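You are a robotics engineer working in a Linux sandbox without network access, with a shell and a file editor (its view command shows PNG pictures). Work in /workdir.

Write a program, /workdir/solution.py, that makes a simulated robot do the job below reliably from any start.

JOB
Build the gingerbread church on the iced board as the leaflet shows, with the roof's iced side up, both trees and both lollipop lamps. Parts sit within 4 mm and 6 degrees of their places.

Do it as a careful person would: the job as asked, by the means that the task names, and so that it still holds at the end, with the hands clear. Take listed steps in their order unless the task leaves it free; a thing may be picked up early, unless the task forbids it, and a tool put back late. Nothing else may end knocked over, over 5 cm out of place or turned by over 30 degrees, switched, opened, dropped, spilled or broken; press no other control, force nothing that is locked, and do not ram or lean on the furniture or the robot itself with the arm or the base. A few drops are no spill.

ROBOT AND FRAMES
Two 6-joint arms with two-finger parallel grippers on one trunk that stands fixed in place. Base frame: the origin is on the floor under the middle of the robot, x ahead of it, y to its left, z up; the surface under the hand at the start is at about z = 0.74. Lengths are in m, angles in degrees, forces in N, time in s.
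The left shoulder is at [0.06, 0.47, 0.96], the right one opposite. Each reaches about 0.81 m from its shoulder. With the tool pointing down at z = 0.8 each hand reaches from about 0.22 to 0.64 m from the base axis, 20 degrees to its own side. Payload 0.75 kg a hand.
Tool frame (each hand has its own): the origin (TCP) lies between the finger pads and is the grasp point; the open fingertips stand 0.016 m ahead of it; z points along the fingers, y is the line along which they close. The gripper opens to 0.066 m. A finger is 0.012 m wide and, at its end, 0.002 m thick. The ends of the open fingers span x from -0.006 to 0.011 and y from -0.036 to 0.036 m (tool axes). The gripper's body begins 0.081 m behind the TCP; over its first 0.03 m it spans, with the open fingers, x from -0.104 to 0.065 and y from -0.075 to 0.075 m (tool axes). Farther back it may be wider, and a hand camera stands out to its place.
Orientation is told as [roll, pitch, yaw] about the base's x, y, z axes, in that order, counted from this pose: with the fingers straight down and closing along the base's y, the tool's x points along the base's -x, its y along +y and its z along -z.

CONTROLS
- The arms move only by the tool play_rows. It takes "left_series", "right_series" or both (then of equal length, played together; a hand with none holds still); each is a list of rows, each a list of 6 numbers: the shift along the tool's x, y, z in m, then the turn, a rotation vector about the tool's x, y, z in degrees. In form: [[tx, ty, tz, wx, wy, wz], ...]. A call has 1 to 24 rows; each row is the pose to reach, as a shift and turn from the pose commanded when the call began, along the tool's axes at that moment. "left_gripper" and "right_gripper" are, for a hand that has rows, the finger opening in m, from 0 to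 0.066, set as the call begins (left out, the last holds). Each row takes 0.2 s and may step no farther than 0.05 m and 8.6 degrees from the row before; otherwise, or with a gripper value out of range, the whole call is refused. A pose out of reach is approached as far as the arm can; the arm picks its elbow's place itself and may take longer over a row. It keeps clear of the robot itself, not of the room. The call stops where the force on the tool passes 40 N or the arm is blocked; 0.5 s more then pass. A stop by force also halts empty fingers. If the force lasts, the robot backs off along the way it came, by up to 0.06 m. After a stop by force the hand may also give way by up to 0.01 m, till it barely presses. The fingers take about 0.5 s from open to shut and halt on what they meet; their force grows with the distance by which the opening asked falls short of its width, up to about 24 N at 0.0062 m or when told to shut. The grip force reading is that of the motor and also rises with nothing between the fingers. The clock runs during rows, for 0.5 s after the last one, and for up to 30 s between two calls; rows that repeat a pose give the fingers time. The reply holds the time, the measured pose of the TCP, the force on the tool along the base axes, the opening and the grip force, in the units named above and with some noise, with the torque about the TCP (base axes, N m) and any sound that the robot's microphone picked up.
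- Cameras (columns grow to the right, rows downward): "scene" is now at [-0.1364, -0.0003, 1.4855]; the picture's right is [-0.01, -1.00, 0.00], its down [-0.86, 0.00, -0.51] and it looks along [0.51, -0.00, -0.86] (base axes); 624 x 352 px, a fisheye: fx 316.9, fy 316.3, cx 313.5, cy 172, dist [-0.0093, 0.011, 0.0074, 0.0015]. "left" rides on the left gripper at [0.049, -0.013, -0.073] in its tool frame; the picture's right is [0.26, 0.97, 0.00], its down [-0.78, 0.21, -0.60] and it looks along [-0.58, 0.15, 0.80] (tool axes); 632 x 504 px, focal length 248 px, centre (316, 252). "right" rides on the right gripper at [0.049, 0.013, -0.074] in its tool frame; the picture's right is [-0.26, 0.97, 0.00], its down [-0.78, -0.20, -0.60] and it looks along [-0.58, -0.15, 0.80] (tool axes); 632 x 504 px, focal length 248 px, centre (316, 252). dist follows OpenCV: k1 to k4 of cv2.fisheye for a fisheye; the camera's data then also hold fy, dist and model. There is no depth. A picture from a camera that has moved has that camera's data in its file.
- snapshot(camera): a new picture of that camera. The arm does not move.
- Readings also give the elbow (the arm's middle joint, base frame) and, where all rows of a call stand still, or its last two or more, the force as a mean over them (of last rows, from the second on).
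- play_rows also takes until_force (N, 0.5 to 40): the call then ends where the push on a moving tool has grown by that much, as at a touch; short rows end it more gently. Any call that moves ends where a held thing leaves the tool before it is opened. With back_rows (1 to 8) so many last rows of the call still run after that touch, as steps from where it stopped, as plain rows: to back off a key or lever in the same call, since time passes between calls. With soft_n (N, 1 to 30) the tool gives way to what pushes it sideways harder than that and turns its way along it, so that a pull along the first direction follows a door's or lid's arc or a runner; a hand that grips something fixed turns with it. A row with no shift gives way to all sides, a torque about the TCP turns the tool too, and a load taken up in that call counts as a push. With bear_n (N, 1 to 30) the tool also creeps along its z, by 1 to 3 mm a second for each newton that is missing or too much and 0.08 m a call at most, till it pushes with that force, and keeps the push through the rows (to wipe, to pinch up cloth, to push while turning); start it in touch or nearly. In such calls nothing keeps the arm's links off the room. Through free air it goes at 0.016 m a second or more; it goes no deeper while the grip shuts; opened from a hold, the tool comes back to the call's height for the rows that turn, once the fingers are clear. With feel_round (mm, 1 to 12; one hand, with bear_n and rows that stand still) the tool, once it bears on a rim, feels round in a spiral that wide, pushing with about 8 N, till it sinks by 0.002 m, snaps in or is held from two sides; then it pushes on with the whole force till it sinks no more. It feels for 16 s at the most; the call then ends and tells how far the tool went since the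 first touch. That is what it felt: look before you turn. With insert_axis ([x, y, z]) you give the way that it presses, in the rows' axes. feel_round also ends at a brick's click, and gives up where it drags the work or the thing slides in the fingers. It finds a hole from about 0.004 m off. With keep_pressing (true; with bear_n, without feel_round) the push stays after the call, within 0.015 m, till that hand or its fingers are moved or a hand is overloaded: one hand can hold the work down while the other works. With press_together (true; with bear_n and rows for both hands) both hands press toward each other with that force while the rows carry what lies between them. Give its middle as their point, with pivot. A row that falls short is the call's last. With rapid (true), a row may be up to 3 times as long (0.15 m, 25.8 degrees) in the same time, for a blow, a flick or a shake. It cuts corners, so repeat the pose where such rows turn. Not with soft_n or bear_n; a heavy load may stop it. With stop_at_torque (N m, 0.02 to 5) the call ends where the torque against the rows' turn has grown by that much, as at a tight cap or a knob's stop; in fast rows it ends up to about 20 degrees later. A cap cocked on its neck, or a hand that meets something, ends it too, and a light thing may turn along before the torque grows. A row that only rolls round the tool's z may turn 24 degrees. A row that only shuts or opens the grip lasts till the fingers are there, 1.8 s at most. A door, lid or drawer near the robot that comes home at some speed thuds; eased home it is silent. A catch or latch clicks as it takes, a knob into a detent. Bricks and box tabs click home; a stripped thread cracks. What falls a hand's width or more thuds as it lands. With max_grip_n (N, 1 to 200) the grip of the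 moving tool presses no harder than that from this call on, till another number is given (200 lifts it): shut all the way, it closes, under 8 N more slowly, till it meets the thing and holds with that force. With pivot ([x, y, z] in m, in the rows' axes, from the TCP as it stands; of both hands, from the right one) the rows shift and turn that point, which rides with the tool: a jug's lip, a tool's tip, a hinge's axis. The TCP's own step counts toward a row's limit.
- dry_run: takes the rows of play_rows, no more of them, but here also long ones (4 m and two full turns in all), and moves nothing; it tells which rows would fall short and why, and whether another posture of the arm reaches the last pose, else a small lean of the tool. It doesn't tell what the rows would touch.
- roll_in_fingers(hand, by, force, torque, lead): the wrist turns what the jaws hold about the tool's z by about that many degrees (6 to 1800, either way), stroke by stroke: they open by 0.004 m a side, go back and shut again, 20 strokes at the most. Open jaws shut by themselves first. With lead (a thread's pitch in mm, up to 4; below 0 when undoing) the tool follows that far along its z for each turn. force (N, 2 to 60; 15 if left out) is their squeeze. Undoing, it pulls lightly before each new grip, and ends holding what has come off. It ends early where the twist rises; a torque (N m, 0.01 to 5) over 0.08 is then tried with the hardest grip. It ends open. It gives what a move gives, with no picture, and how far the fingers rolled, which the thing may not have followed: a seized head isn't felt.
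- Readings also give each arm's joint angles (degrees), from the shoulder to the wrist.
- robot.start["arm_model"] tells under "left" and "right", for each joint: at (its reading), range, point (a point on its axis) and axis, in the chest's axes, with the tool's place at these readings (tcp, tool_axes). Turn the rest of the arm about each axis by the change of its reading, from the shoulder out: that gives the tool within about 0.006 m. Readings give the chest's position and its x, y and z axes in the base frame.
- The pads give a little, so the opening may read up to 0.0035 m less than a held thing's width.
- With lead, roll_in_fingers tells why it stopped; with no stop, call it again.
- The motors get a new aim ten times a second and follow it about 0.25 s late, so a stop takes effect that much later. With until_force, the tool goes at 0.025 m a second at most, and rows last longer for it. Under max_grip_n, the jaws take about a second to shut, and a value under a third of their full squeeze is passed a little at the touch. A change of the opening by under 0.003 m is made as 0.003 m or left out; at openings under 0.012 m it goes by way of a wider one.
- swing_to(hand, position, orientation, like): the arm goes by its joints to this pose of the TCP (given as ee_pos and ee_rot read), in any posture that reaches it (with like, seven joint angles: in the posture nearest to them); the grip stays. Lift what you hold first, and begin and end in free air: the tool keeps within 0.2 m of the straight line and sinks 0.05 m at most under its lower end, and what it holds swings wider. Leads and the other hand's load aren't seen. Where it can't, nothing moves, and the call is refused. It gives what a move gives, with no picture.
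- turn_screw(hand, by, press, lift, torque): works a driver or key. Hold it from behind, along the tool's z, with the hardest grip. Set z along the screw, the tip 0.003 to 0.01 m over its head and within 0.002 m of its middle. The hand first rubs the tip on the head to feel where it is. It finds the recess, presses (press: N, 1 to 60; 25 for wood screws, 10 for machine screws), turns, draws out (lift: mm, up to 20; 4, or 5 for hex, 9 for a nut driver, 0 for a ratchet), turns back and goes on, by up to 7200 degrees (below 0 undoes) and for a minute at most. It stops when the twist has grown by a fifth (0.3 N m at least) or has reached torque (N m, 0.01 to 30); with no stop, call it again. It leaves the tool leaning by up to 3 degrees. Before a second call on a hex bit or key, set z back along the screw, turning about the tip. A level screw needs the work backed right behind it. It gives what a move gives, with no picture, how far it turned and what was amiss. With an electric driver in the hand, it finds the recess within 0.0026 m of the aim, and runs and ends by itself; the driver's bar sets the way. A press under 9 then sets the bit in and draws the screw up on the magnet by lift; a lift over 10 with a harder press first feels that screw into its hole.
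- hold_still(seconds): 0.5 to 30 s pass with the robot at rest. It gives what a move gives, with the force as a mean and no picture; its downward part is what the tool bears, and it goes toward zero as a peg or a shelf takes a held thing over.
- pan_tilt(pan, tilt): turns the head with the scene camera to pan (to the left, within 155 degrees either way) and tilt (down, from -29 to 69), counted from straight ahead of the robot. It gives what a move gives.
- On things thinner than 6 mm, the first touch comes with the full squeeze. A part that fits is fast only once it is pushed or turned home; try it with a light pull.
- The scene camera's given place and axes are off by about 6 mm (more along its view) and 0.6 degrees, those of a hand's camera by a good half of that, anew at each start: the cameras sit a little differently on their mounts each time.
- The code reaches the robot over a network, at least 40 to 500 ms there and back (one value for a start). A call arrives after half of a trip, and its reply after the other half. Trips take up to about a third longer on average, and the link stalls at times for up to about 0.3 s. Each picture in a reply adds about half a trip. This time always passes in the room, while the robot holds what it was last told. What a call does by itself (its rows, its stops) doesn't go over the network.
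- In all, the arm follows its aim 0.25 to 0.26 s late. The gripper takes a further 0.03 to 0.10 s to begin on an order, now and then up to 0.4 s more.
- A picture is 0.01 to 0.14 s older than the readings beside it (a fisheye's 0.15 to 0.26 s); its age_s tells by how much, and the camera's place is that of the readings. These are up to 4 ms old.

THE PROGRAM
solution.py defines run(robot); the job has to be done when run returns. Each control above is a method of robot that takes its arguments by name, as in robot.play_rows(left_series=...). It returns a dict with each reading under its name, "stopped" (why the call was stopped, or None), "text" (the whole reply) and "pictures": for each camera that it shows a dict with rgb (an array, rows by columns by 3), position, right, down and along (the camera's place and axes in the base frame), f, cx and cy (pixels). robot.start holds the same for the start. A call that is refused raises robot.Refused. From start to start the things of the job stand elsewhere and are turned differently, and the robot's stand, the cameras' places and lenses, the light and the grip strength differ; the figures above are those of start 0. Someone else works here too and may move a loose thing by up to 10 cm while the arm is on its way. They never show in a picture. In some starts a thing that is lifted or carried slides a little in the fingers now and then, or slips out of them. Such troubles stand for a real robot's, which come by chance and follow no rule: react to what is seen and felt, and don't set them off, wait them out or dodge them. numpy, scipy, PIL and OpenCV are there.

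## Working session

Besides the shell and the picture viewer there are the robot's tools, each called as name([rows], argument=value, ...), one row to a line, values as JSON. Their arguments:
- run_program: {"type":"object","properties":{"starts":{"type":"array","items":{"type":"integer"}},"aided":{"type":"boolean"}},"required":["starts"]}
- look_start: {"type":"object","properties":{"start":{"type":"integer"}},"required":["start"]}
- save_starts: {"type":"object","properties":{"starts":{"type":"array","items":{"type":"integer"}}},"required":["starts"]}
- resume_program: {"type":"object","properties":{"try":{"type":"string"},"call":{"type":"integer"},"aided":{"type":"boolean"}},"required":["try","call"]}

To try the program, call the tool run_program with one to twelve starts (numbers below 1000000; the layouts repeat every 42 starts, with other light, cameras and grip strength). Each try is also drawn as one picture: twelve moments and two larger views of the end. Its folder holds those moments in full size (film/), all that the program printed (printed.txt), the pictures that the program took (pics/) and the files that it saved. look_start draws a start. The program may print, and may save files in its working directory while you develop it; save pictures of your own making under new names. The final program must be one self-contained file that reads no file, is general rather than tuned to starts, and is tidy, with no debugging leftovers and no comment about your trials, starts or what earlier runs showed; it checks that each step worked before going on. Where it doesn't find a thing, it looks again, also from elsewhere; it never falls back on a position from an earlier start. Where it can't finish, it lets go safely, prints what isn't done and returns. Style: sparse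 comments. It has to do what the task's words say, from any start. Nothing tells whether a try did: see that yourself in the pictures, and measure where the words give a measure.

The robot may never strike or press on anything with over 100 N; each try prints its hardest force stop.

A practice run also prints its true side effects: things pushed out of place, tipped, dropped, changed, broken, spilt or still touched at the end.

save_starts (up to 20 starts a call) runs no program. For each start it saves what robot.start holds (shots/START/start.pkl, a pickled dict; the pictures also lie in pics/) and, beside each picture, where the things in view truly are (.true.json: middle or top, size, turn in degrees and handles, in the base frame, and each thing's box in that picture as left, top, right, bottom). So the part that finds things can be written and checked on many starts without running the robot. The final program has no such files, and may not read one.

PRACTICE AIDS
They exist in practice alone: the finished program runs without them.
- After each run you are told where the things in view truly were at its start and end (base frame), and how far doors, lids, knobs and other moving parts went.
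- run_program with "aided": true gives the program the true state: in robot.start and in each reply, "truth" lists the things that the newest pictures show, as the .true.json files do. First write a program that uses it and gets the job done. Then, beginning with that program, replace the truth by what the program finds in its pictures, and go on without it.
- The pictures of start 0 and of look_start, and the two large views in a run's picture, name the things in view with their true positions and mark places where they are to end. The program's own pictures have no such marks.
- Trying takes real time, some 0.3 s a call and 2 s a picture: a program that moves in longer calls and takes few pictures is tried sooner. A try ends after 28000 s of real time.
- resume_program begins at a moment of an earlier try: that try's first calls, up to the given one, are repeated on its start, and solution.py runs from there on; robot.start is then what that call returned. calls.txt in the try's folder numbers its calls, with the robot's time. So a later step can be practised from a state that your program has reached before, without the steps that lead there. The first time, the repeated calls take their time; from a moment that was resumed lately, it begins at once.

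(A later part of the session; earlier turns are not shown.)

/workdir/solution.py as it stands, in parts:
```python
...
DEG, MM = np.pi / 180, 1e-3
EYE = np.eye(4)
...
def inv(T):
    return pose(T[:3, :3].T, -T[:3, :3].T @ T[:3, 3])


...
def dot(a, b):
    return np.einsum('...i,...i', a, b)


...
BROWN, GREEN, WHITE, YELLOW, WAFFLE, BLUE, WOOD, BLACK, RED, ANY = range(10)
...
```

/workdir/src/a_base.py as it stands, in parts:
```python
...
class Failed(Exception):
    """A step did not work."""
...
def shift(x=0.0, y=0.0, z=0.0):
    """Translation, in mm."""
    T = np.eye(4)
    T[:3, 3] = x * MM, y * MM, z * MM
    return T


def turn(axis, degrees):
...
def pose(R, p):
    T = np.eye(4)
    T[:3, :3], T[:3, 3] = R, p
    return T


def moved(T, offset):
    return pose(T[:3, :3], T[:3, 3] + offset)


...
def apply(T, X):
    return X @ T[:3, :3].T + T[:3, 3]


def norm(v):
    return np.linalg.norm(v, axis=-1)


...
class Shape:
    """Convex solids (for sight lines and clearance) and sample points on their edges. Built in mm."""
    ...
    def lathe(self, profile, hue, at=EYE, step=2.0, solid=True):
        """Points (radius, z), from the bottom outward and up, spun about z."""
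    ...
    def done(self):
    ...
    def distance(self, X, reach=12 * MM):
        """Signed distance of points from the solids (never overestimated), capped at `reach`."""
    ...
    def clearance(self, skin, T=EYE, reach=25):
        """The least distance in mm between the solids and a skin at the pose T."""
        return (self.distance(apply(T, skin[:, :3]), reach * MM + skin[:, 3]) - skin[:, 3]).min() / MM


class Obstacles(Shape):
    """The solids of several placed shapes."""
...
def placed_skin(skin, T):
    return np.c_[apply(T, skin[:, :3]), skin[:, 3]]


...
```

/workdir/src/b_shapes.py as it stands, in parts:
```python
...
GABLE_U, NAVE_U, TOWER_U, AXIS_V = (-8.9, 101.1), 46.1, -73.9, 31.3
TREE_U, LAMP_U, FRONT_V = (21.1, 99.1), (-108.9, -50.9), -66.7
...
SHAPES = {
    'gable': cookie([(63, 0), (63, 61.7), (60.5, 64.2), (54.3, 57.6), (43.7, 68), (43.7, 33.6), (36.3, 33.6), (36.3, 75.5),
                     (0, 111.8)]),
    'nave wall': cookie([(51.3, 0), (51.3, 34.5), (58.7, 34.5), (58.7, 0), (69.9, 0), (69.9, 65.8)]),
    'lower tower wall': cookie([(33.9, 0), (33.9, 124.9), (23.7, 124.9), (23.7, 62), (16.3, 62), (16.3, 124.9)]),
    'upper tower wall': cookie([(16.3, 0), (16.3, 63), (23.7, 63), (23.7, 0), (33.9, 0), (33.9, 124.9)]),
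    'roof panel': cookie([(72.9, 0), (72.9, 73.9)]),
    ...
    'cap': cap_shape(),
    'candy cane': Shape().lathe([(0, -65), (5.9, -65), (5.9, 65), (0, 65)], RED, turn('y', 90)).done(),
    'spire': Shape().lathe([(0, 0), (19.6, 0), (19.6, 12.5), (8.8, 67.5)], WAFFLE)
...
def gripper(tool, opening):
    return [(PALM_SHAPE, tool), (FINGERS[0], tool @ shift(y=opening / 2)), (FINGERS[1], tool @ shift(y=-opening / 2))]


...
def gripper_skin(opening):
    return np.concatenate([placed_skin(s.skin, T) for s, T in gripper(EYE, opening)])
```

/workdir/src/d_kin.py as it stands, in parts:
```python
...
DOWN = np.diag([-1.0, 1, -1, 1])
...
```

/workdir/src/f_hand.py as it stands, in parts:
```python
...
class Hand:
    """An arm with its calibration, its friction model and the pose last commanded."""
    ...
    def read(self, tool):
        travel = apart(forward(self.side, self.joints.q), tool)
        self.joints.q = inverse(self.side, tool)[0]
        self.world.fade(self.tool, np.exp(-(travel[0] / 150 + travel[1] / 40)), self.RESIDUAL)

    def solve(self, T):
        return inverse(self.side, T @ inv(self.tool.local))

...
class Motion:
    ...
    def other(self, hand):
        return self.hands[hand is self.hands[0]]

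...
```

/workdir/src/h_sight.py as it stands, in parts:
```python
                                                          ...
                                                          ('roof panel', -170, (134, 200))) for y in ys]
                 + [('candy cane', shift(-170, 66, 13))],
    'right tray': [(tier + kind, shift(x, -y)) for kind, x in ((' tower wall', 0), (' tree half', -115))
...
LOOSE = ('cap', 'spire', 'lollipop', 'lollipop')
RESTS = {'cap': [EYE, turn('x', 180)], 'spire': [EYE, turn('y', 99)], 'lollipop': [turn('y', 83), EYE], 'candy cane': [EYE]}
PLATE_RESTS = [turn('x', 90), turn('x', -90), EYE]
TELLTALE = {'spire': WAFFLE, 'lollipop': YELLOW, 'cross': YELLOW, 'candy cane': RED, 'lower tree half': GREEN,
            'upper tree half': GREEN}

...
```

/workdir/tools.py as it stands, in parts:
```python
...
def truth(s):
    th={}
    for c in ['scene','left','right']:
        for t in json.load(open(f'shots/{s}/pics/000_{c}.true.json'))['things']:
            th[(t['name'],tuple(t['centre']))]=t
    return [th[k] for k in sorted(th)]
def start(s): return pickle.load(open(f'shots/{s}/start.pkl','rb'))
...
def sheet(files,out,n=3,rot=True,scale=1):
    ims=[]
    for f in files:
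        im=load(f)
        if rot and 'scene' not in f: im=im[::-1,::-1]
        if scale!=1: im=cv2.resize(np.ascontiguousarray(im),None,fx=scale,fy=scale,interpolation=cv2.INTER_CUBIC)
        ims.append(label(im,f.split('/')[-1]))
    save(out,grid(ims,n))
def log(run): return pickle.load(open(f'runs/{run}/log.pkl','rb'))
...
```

```bash
cd /workdir && python3 -c "
from tools import *
import glob
fs=sorted(glob.glob('runs/006_start35/pics/2*_*.png'))+sorted(glob.glob('runs/005_start40/pics/*.png'))
print(len(fs))
sheet(fs[:40],'tmp/a.png',n=8,scale=0.35)
"
```

```text
34
```

View /workdir/tmp/a.png

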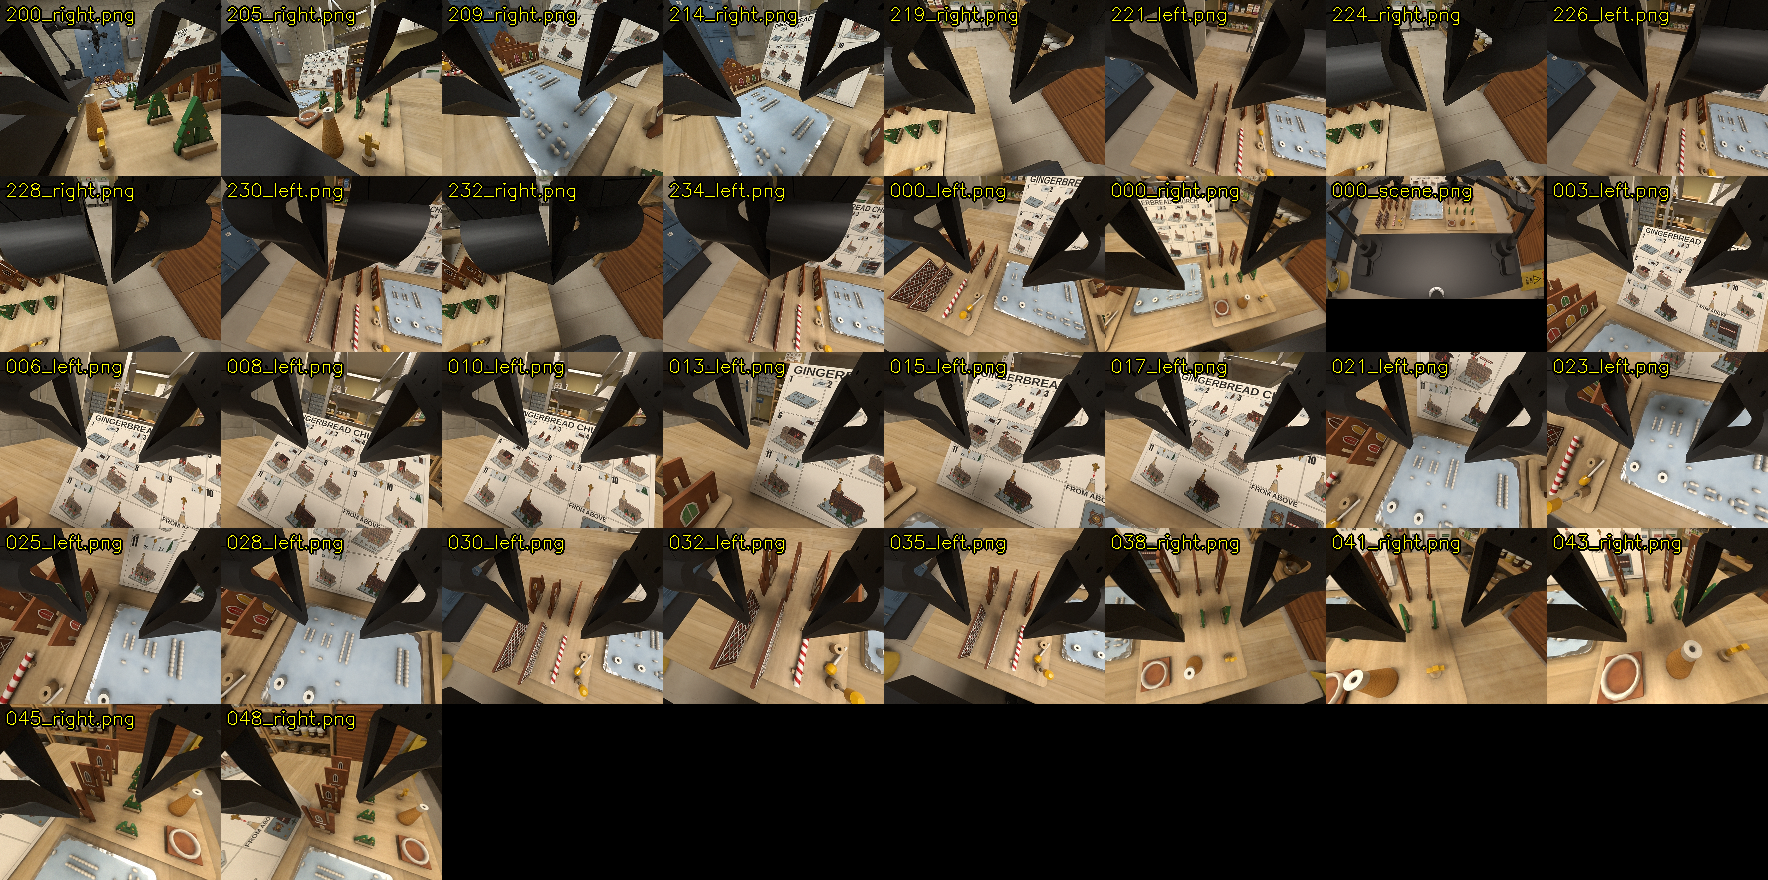

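```bash
cd /workdir && python3 -c "
from tools import *
sheet(['runs/005_start40/pics/017_left.png','runs/005_start40/pics/043_right.png'],'tmp/a.png',n=2,scale=1.5)
"
```

```text
(no output)
```

View /workdir/tmp/a.png

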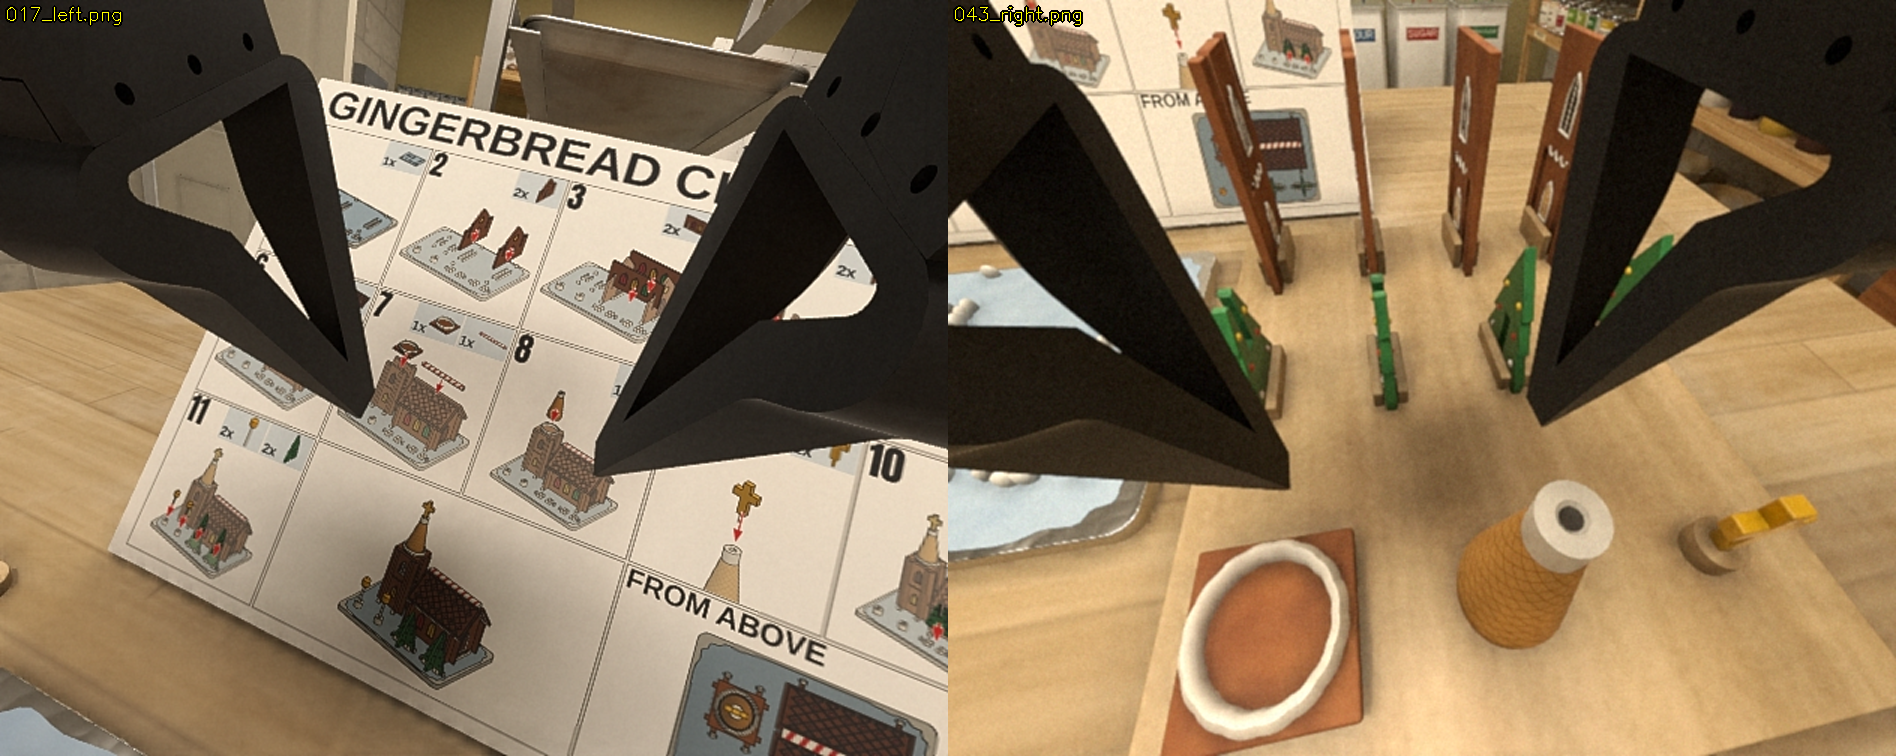

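```bash
cd /workdir && python3 -c "
from tools import *
seen=set()
for s in range(42):
  for t in truth(s):
    if t['name'] not in seen or (t['name'] in ('ice-cream cone','spire') and t['tilt']>20):
        seen.add(t['name']); print(s,{k:v for k,v in t.items() if k not in ('box',)})
" | cut -c1-260; python3 -c "
from tools import *
r=start(0); print({k:(v if k not in('pictures','arm_model','text') else '...') for k,v in r.items()})
L=log('006_start35'); e=[x for x in L if x[0]=='snap'][0]; print(e[3].keys()); print(e[3]['text'][:600])
"; cat t1.py | head -50
```

```text
0 {'name': 'cookie tree half', 'centre': [0.479, -0.178, 0.779], 'size': [0.052, 0.006, 0.062], 'yaw': 2.0, 'tilt': 0, 'foot_top_z': [0.748, 0.81]}
0 {'name': 'gingerbread gable', 'centre': [0.56, 0.364, 0.804], 'size': [0.126, 0.006, 0.112], 'yaw': 0.0, 'tilt': 0, 'foot_top_z': [0.748, 0.86]}
0 {'name': 'iced cake board', 'centre': [0.511, 0.036, 0.751], 'size': [0.28, 0.215, 0.023], 'yaw': -91.0, 'tilt': 0, 'foot_top_z': [0.74, 0.763]}
0 {'name': 'lollipop', 'centre': [0.306, 0.5, 0.746], 'size': [0.018, 0.018, 0.069], 'yaw': 135.0, 'tilt': 83, 'foot_top_z': [0.731, 0.762]}
0 {'name': 'nave wall', 'centre': [0.56, 0.23, 0.781], 'size': [0.14, 0.006, 0.066], 'yaw': 0.0, 'tilt': 0, 'foot_top_z': [0.748, 0.814]}
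0 {'name': 'roof panel', 'centre': [0.39, 0.364, 0.785], 'size': [0.146, 0.006, 0.074], 'yaw': 0.0, 'tilt': 0, 'foot_top_z': [0.748, 0.822]}
0 {'name': 'tower wall', 'centre': [0.594, -0.174, 0.81], 'size': [0.068, 0.006, 0.125], 'yaw': 2.0, 'tilt': 0, 'foot_top_z': [0.748, 0.873]}
{'stopped': None, 'text': '...', 'clock': 0.0, 'left_ee_pos': [0.3715, 0.1914, 1.0072], 'left_ee_rot': [0.8, 0.9, -0.2], 'left_ft_force': [-0.2, -0.3, 0.4], 'left_torque': [0.0, 0.0, -0.03], 'left_opening': 0.0661, 'left_gripper_force': 0.2, 'left_joint angles': [41.8, 12.7, 0.0, 83.6, 0.0, 85.0, 41.6], 'left_elbow': [0.1519, 0.3869, 1.24], 'right_ee_pos': [0.3429, -0.0823, 1.0373], 'right_ee_rot': [-1.0, 0.8, 0.0], 'right_ft_force': [0.8, -0.4, -0.5], 'right_torque': [0.01, -0.02, -0.01], 'right_opening': 0.0661, 'right_gripper_force': 0.0, 'right_joint angles': [53.9, 26.4, 0.0, 57.0, 0.1, 98.0, 53.8], 'right_elbow': [0.17, -0.3191, 1.2021], 'chest position': [-0.0, 0.0001, 0.96], 'chest axes': [[1.0, -0.0002, 0.0], [0.0002, 1.0, 0.0], [0.0, 0.0, 1.0]], 'head pan, tilt': [-0.3, 59.2], 'pictures': '...', 'arm_model': '...'}
dict_keys(['stopped', 'text', 'taken', 'truth', 'pictures'])
taken
from dev import *
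class R:
    def snapshot(s,camera): return s.start
ims=[]
for s in range(int(sys.argv[1]),int(sys.argv[2])):
    r=R();r.start=start(s);M=Sight(r);W=M.world;L=true_layout(s)
    for b in [M.board]+M.trays: W.attach(b,None,L[b.kind],level(1,2))
    for b in M.parts: b.known=b.parent is not None
    for h in M.hands:
        p=M.look(h,600)
        for b in M.parts[-2:]:
            if not b.known and M.hunt(b,p,h.camera):
                c=(p.size-p.pixels(h.camera.pose,b.middle))*2
                im=np.pad(draw(p,W.outlines(p,h.camera,[b],0),2),((70,70),(70,70),(0,0)));x,y=c.astype(int)
                ims.append(label(im[max(y,0):y+140,max(x,0):x+140],'%d %s %.2f'%(s,b.kind[0],b.fit)))
save('tmp/a.png',grid(ims,12));print(len(ims))
```

```bash
cd /workdir && python3 - <<'E'
import re
p='src/b_shapes.py';s=open(p).read()
s=s.replace("Shape().lathe([(0, -65), (5.9, -65), (5.9, 65), (0, 65)], RED, turn('y', 90)).done()","Shape().lathe([(0, -65), (5.9, -65), (5.9, 65), (0, 65)], RED).done()")
open(p,'w').write(s)
p='src/h_sight.py';s=open(p).read()
s=s.replace("[('candy cane', shift(-170, 66, 13))]","[('candy cane', shift(-170, 66, 13) @ turn('y', 90))]")
s=s.replace("'lollipop': [turn('y', 83), EYE], 'candy cane': [EYE]}","'lollipop': [turn('y', 83), EYE],\n         'candy cane': [turn('y', 90)]}")
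open(p,'w').write(s)
E
cat > src/i_plan.py <<'E'


# ---------------------------------------------------------------- grasps and hand-overs

SPINS = [turn('z', a) for a in range(0, 360, 15)]
SYMMETRIES = {'roof panel': [EYE], 'cap': SPINS[::6], 'spire': SPINS, 'lollipop': SPINS,
              'candy cane': SPINS + [S @ turn('x', 180) for S in SPINS]}
# Where round things may be held: height on the axis, width, cost.
BARRELS = {'lollipop': [(58, 17.8, 0), (40, 4.1, 0.8), (28, 4.1, 0.8), (16, 4.1, 1), (6, 4.1, 1.5)],
           'spire': [(74, 17, 0), (55, 22.5, 0.6), (40, 28.4, 0.6), (25, 34.3, 0.6), (7, 39.2, 0.5)],
           'candy cane': [(z, 11.8, z / 40) for z in (0, 15, 30, 45)]}
PAD = np.array([(x, 0, z) for x in (-1, 3, 7) for z in (-6, -1, 4, 9, 14)]) * MM
BACK_OFF, ROOM_TO_GRASP, ROOM_TO_LET_GO = 45, 16, 9


def symmetries(kind):
    return np.array(SYMMETRIES.get(kind, SPINS[::12]))


def face_grasps(shape, sides):
    run, pitch = np.arange(-110, 110), min(10, shape.radius / MM / 6)
    for tilt, offset in itertools.product(range(-120, 121, 15), np.arange(-7, 8) * pitch):
        start = moved(EYE, shape.middle) @ turn('y', tilt) @ DOWN @ shift(offset)
        inside = shape.distance(apply(start, np.outer(run, [0, 0, MM]))) < 0
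        for depth, side in itertools.product((-6, 3, 12) if inside.any() else (), sides):
            G = start @ shift(z=run[inside.argmax()] + depth) @ side @ shift(-3)
            cover = np.mean(shape.distance(apply(G, PAD)) < 0)
            if cover > 0.35:
                yield G, 6, 1.5 * (1 - cover) + abs(G[0, 3]) / (50 * MM) + abs(tilt) / 150


def round_grasps(kind):
    for (height, width, cost), tilt, reach in itertools.product(BARRELS[kind], range(-135, 136, 15), (1, 6, 10)):
        yield shift(z=height) @ turn('y', tilt) @ DOWN @ shift(-3, 0, -reach), width, cost + reach / 20 + abs(tilt) / 150


def cap_grasps():
    for tilt, offset, reach in itertools.product(range(-75, 76, 15), (-20, -10, 0, 10, 20), (8, 12)):
        yield shift(offset, 0, 2.5) @ turn('y', tilt) @ DOWN @ shift(-3, 0, -reach), 58, abs(offset) / 25 + abs(tilt) / 100
    for spin, tilt, side in itertools.product((0, 45), (-20, 0, 20), SPINS[::12]):
        yield turn('z', spin) @ shift(0, 23.3, 9) @ turn('y', tilt) @ DOWN @ side @ shift(-3, 0, -12.5), 6, 2


@functools.cache
def grasps(kind):
    """Tool poses in the part's frame, the widths held, and costs."""
    shape = SHAPES[kind]
    found = (round_grasps(kind) if kind in BARRELS else cap_grasps() if kind == 'cap' else
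             face_grasps(shape, SPINS[::12] if kind == 'roof panel' else [EYE]))
    found = [g for g in found if shape.clearance(gripper_skin(round(g[1]) + 2), g[0], 3) > -0.3]
    return [np.array(column) for column in zip(*found)]


def gripper_balls(G, widths):
    """A rough hull of the gripper at each grasp: centres and radii."""
    balls = np.array([(x, e * y, z, r) for x, y, z, r in ((3, 3, 8, 4), (2, 5, -8, 9), (0, 14, -45, 20), (0, 52, -92, 24))
                      for e in (1, -1)] + [(0, 0, -110, 36), (-70, 0, -115, 30), (46, 0, -86, 17), (0, 0, -170, 34)], float)
    centres = balls[:, :3] + widths[:, None, None] / 2 * np.outer(np.r_[[1, -1] * 3, [0] * 6], [0, 1, 0])
    return (centres @ G[:, :3, :3].transpose(0, 2, 1) + G[:, None, :3, 3] / MM).astype(np.float32), balls[:, 3]


def pair_costs(kind, G, widths, H, other_widths):
    """For each grasp G and each grasp H: a cost of holding both at once, and the symmetry that H takes for it."""
    (A, radii), S = gripper_balls(G, widths), symmetries(kind)[::3 if kind in BARRELS else 1]
    room = np.full((len(S), len(G), len(H)), 40, np.float32)
    for s, turned in enumerate(S):
        B = gripper_balls(turned @ H, other_widths)[0]
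        for a, b in itertools.product(range(len(radii)), repeat=2):
            squares = dot(A[:, a], A[:, a])[:, None] + dot(B[:, b], B[:, b]) - 2 * A[:, a] @ B[:, b].T
            np.minimum(room[s], np.sqrt(np.abs(squares)) - radii[a] - radii[b], out=room[s])
    # Fingers that point at each other from left and right suit the two arms best.
    cosine = np.einsum('ai,sbi->sab', G[:, :3, 2], (S[:, None] @ H)[..., :3, 2])
    costs = np.where(room > 7, 3 + 16 / np.maximum(room, 7) + 1.5 * np.abs(cosine + 0.3), np.inf)
    return costs.min(0), S[costs.argmin(0)]


@functools.cache
def all_pair_costs(kind):
    return pair_costs(kind, *grasps(kind)[:2], *grasps(kind)[:2])


def reach_cost(hand, ways):
    """Of a series of tool poses (first axis) that the arm is to pass in straight lines."""
    q, margin = hand.solve(ways)
    margin = np.where(np.abs(q - q[0]).max((0, -1)) < 50 * DEG, margin.min(0), -1)
    return np.where(margin > 2, (np.maximum(22 - margin, 0) / 12) ** 2, np.inf)


def opened(width, room):
    return min(round(width) + room, Hand.WIDE)


class Stage:
    """The ways to hold a part where it is picked up or set down; clearance is checked only on demand."""

    def __init__(self, planner, poses, extras, G, widths, lift, room, obstacles):
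        self.hands, self.poses, self.widths, self.room, self.obstacles = planner.hands, poses, widths, room, obstacles
        T = poses[:, None] @ G
        self.ways = np.array([T, T @ shift(z=-15), T @ shift(z=-BACK_OFF), *(shift(z=lift * t) @ T for t in (0.15, 0.5, 1))])
        self.options = np.array([reach_cost(hand, self.ways) + extras for hand in self.hands])
        self.costs, self.chosen = self.options.min(1), {}

    def check(self, h, g):
        """Returns whether the cost was already exact."""
        if (h, g) in self.chosen:
            return True
        hand, options = self.hands[h], self.options[h, :, g]
        self.costs[h, g], self.chosen[h, g] = np.inf, None
        for s in np.argsort(options)[:6]:
            if options[s] >= self.costs[h, g] - 0.3:
                break
            least = 7
            for k, q in enumerate(hand.solve(self.ways[:, s, g])[0]):
                skin = hand.skin(q, opened(self.widths[g], self.room if k < 3 else 0), loaded=False)
                least = min(least, self.obstacles.clearance(skin, reach=7))
                if least < 1:
                    break
            else:
                if options[s] + (7 - least) ** 2 / 15 < self.costs[h, g]:
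                    self.costs[h, g], self.chosen[h, g] = options[s] + (7 - least) ** 2 / 15, self.poses[s]
        return False


class Planner(Sight):
    """Chooses the chain of grasps that takes a part to its place."""

    def meeting(self, kind, giver, G, width, H, other_width, obstacles):
        """A pose of the part in which the other hand can take it by H."""
        taker = self.other(giver)
        for wide, other_wide, back, other_back in ((0, ROOM_TO_GRASP, 0, 0), (0, ROOM_TO_GRASP, 0, 20), (ROOM_TO_GRASP, 0, 0, 0),
                                                   (ROOM_TO_GRASP, 0, 20, 0)):
            first = Obstacles(gripper(G @ shift(z=-back), opened(width, wide)))
            if first.clearance(gripper_skin(opened(other_width, other_wide)), H @ shift(z=-other_back), 5) < 3.5:
                return None
        T = np.tile(EYE, (2500, 1, 1))
        T[:, :3, :3] = Rotation.from_quat(self.rng.standard_normal((len(T), 4))).as_matrix()
        T[:, :3, 3] = self.rng.uniform([0.3, -0.12, 0.9], [0.42, 0.12, 1.08], (len(T), 3))
        cost = 6 * T[:, 2, 3] + sum(reach_cost(hand, np.array([T @ K, T @ K @ shift(z=-BACK_OFF)]))
                                    for hand, K in ((giver, G), (taker, H)))
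        for k in np.argsort(cost)[:min(25, np.isfinite(cost).sum())]:
            skins = [hand.skin(hand.solve(T[k] @ K @ shift(z=-back))[0], Hand.WIDE, False)
                     for hand, K in ((giver, G), (taker, H)) for back in (0, BACK_OFF)]
            arms = [skin[:15] for skin in skins]
            if (min(norm(a[:, None, :3] - b[:, :3]).min() for a, b in ((arms[0], skins[2]), (arms[2], skins[0]))) > 70 * MM and
                    obstacles.clearance(np.concatenate(skins + [placed_skin(SHAPES[kind].skin, T[k])])) > 22):
                return T[k]
        return None

    def plan(self, part, goal):
        """Returns the holds (hand, grasp, width, the part's pose when taken) and the part's pose relative to its target."""
        kind, holder = part.kind, next((hand for hand in self.hands if hand.held is part), None)
        G, widths, costs = grasps(kind)
        pairs, turns = all_pair_costs(kind)
        if holder:
            row = pair_costs(kind, inv(part.local)[None], np.array([holder.width]), G, widths)
            G, widths, costs = np.r_[G, [inv(part.local)]], np.r_[widths, holder.width], np.r_[costs, 0]
            pairs, turns = np.pad(np.r_[pairs, row[0]], ((0, 0), (0, 1)), constant_values=np.inf), np.r_[turns, row[1]]
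        obstacles, S, target = self.obstacles([part]), symmetries(kind), goal.target(self.board)
        releases = np.array([R @ turned for R, _ in goal.releases for turned in S])
        place = Stage(self, target @ releases, np.repeat([c for _, c in goal.releases], len(S))[:, None] + 2 * costs, G, widths,
                      goal.hover, ROOM_TO_LET_GO, obstacles)
        pick = Stage(self, part.pose @ S, 0.5 * costs, G, widths, 40, ROOM_TO_GRASP, obstacles)
        if holder:
            first = self.hands.index(holder), len(G) - 1
            pick.costs[:] = np.inf
            pick.costs[first], pick.chosen[first] = 0, part.pose
        pairs, meetings = np.array([pairs + 0.5 * costs] * 2), {}
        for _ in range(1500):
            chain = cheapest_chain(pick.costs, pairs, place.costs)
            if not chain:
                break
            if not (pick.check(*chain[0]) and place.check(*chain[-1])):
                continue
            steps = [(h, a, b) for (h, a), (_, b) in zip(chain, chain[1:])]
            for h, a, b in set(steps) - set(meetings):
                meetings[h, a, b] = self.meeting(kind, self.hands[h], G[a], widths[a], turns[a, b] @ G[b], widths[b], obstacles)
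                if meetings[h, a, b] is None:
                    alike = [(norm(G[:, :3, 3] - G[k, :3, 3]) < 11 * MM) & (norm(G[:, :3, :3] - G[k, :3, :3]).max(1) < 0.1)
                             for k in (a, b)]
                    pairs[h] += 0.4 * np.outer(*alike)
                    pairs[h, a, b] = np.inf
            if all(meetings[step] is not None for step in steps):
                (h, g), twist = chain[0], inv(part.pose) @ pick.chosen[chain[0]]
                holds = [(self.hands[h], twist @ G[g], widths[g], part.pose)]
                for h, a, b in steps:
                    at, twist = meetings[h, a, b] @ inv(twist), twist @ turns[a, b]
                    holds.append((self.hands[1 - h], twist @ G[b], widths[b], at))
                return holds, inv(target) @ place.chosen[chain[-1]] @ inv(twist)
        raise Failed('no way to carry the ' + kind)


def cheapest_chain(pick, pairs, place):
    """The (hand, grasp) pairs from picking to placing, with at most two hand-overs."""
    stages, sources = [pick], []
    while len(stages) < 3 and min((s + place).min() for s in stages) > stages[-1].min() + 3.4 + place.min():
        totals = (stages[-1][:, :, None] + pairs)[::-1]
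        sources.append(totals.argmin(1))
        stages.append(totals.min(1))
    totals = np.array(stages) + place
    count, h, g = np.unravel_index(totals.argmin(), totals.shape)
    chain = [(h, g)]
    for source in sources[:count][::-1]:
        chain.insert(0, (1 - chain[0][0], source[chain[0]]))
    return chain if np.isfinite(totals.min()) else None


# ---------------------------------------------------------------- the leaflet

class Goal:
    """A place on the board. `gates` are the heights (from, to) of the tight passages on the way down to it."""

    def __init__(self, kind, at, gates, supports=(), releases=((EYE, 0),)):
        self.kind, self.at, self.gates, self.supports, self.releases = kind, at, gates, supports, releases
        self.hover, self.part = gates[0][0] + 12, None

    def target(self, board, lift=0):
        """The place, shifted and turned to suit where the supports really stand."""
        rows, offsets = [[0, 0, 2 * MM]], [0]
        for support in self.supports:
            point = apply(inv(support.at), self.at[:3, 3] + [0, 0, lift * MM]) * [1, 0, 1]
            nominal = apply(support.at, point)
            x, y, _ = nominal - self.at[:3, 3]
            rows += [[1, 0, -y], [0, 1, x]]
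            offsets += list(apply(support.part.local, point) - nominal)[:2]
        x, y, yaw = np.linalg.lstsq(np.array(rows), np.array(offsets))[0]
        return board.pose @ pose((turn('z', yaw / DEG) @ self.at)[:3, :3], self.at[:3, 3] + [x, y, 0])


def leaflet():
    across, tower, nave = turn('z', 90), shift(TOWER_U, AXIS_V), shift(NAVE_U, AXIS_V)
    gables = [Goal('gable', shift(u, AXIS_V) @ across, [(13, 0)]) for u in GABLE_U]
    naves = [Goal('nave wall', nave @ shift(y=v), [(78, 62), (44, 27)], gables) for v in (40, -40)]
    lower = [Goal('lower tower wall', tower @ shift(u) @ across, [(13, 0)]) for u in (20, -20)]
    upper = [Goal('upper tower wall', tower @ shift(y=v), [(128, 118), (65, 55)], lower) for v in (20, -20)]
    roof = [Goal('roof panel', nave @ turn('z', a) @ shift(0, -54.3, 57.6) @ turn('x', -45) @ shift(y=-2.93), [(14, 1)], gables,
                 [(shift(0, 2.93, 0.5) @ turn('x', tilt) @ shift(y=-2.93), tilt / 12) for tilt in (1, 5, 9, 12, 15, 18)])
            for a in (180, 0)]
    cap = Goal('cap', tower @ shift(z=124.9), [(9, 0)], lower + upper)
    cane = Goal('candy cane', nave @ shift(z=116.3) @ turn('y', 90), [(12, 0)], gables,
                [(shift(-rise), rise / 4) for rise in (0, 2, 4, 6)])
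    spire = Goal('spire', tower @ shift(z=129.9), [(12, 0)], [cap])
    cross = Goal('cross', tower @ shift(z=210.4), [(15, 0)], [spire])
    trunks = [Goal('lower tree half', shift(u, FRONT_V), [(13, 0)]) for u in TREE_U]
    lamps = [Goal('lollipop', shift(u, FRONT_V), [(18, 1)]) for u in LAMP_U]
    crowns = [Goal('upper tree half', trunk.at @ across, [(65, 55), (37, 21)], [trunk],
                   [(shift(z=rise), rise / 8) for rise in (0, 8, 16)]) for trunk in trunks]
    return [*gables, *naves, *lower, *upper, *roof, cap, cane, spire, cross, *trunks, *lamps, *crowns]
E
cat > t1.py <<'E'
from dev import *
for k in SHAPES:
    if 'tray' in k or k=='board': continue
    t=time.time();g=grasps(k);t1=time.time();p=all_pair_costs(k);print(k,len(g[0]),'%.1f %.1f'%(t1-t,time.time()-t1),np.isfinite(p[0]).mean(),p[0].min())
print(len(gripper_skin(20)))
E
python3 t1.py
```

```text
gable 527 0.7 0.6 0.8729084827295673 3.4617715277136503
nave wall 523 0.3 0.6 0.7875581748187578 3.4617715277136503
lower tower wall 549 0.5 0.9 0.9180692831145219 3.4617715277136503
upper tower wall 571 0.3 0.8 0.9019387132293177 3.4617715277136503
roof panel 1138 0.5 2.6 0.5597292447206427 3.4617715277136503
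lower tree half 369 0.2 0.2 0.6816783072979782 3.4617715277136503
upper tree half 396 0.2 0.3 0.6920148454239363 3.4617715277136503
cap 114 0.0 0.0 0.21537396121883656 3.479526559299344
candy cane 226 0.1 0.7 0.8218928655337144 3.400074778488959
spire 104 0.1 0.1 0.5186760355029586 3.400074778488959
cross 271 0.2 0.1 0.049127871352514264 3.943597356265897
lollipop 185 0.1 0.2 0.4933235938641344 3.400074778488959
658
```

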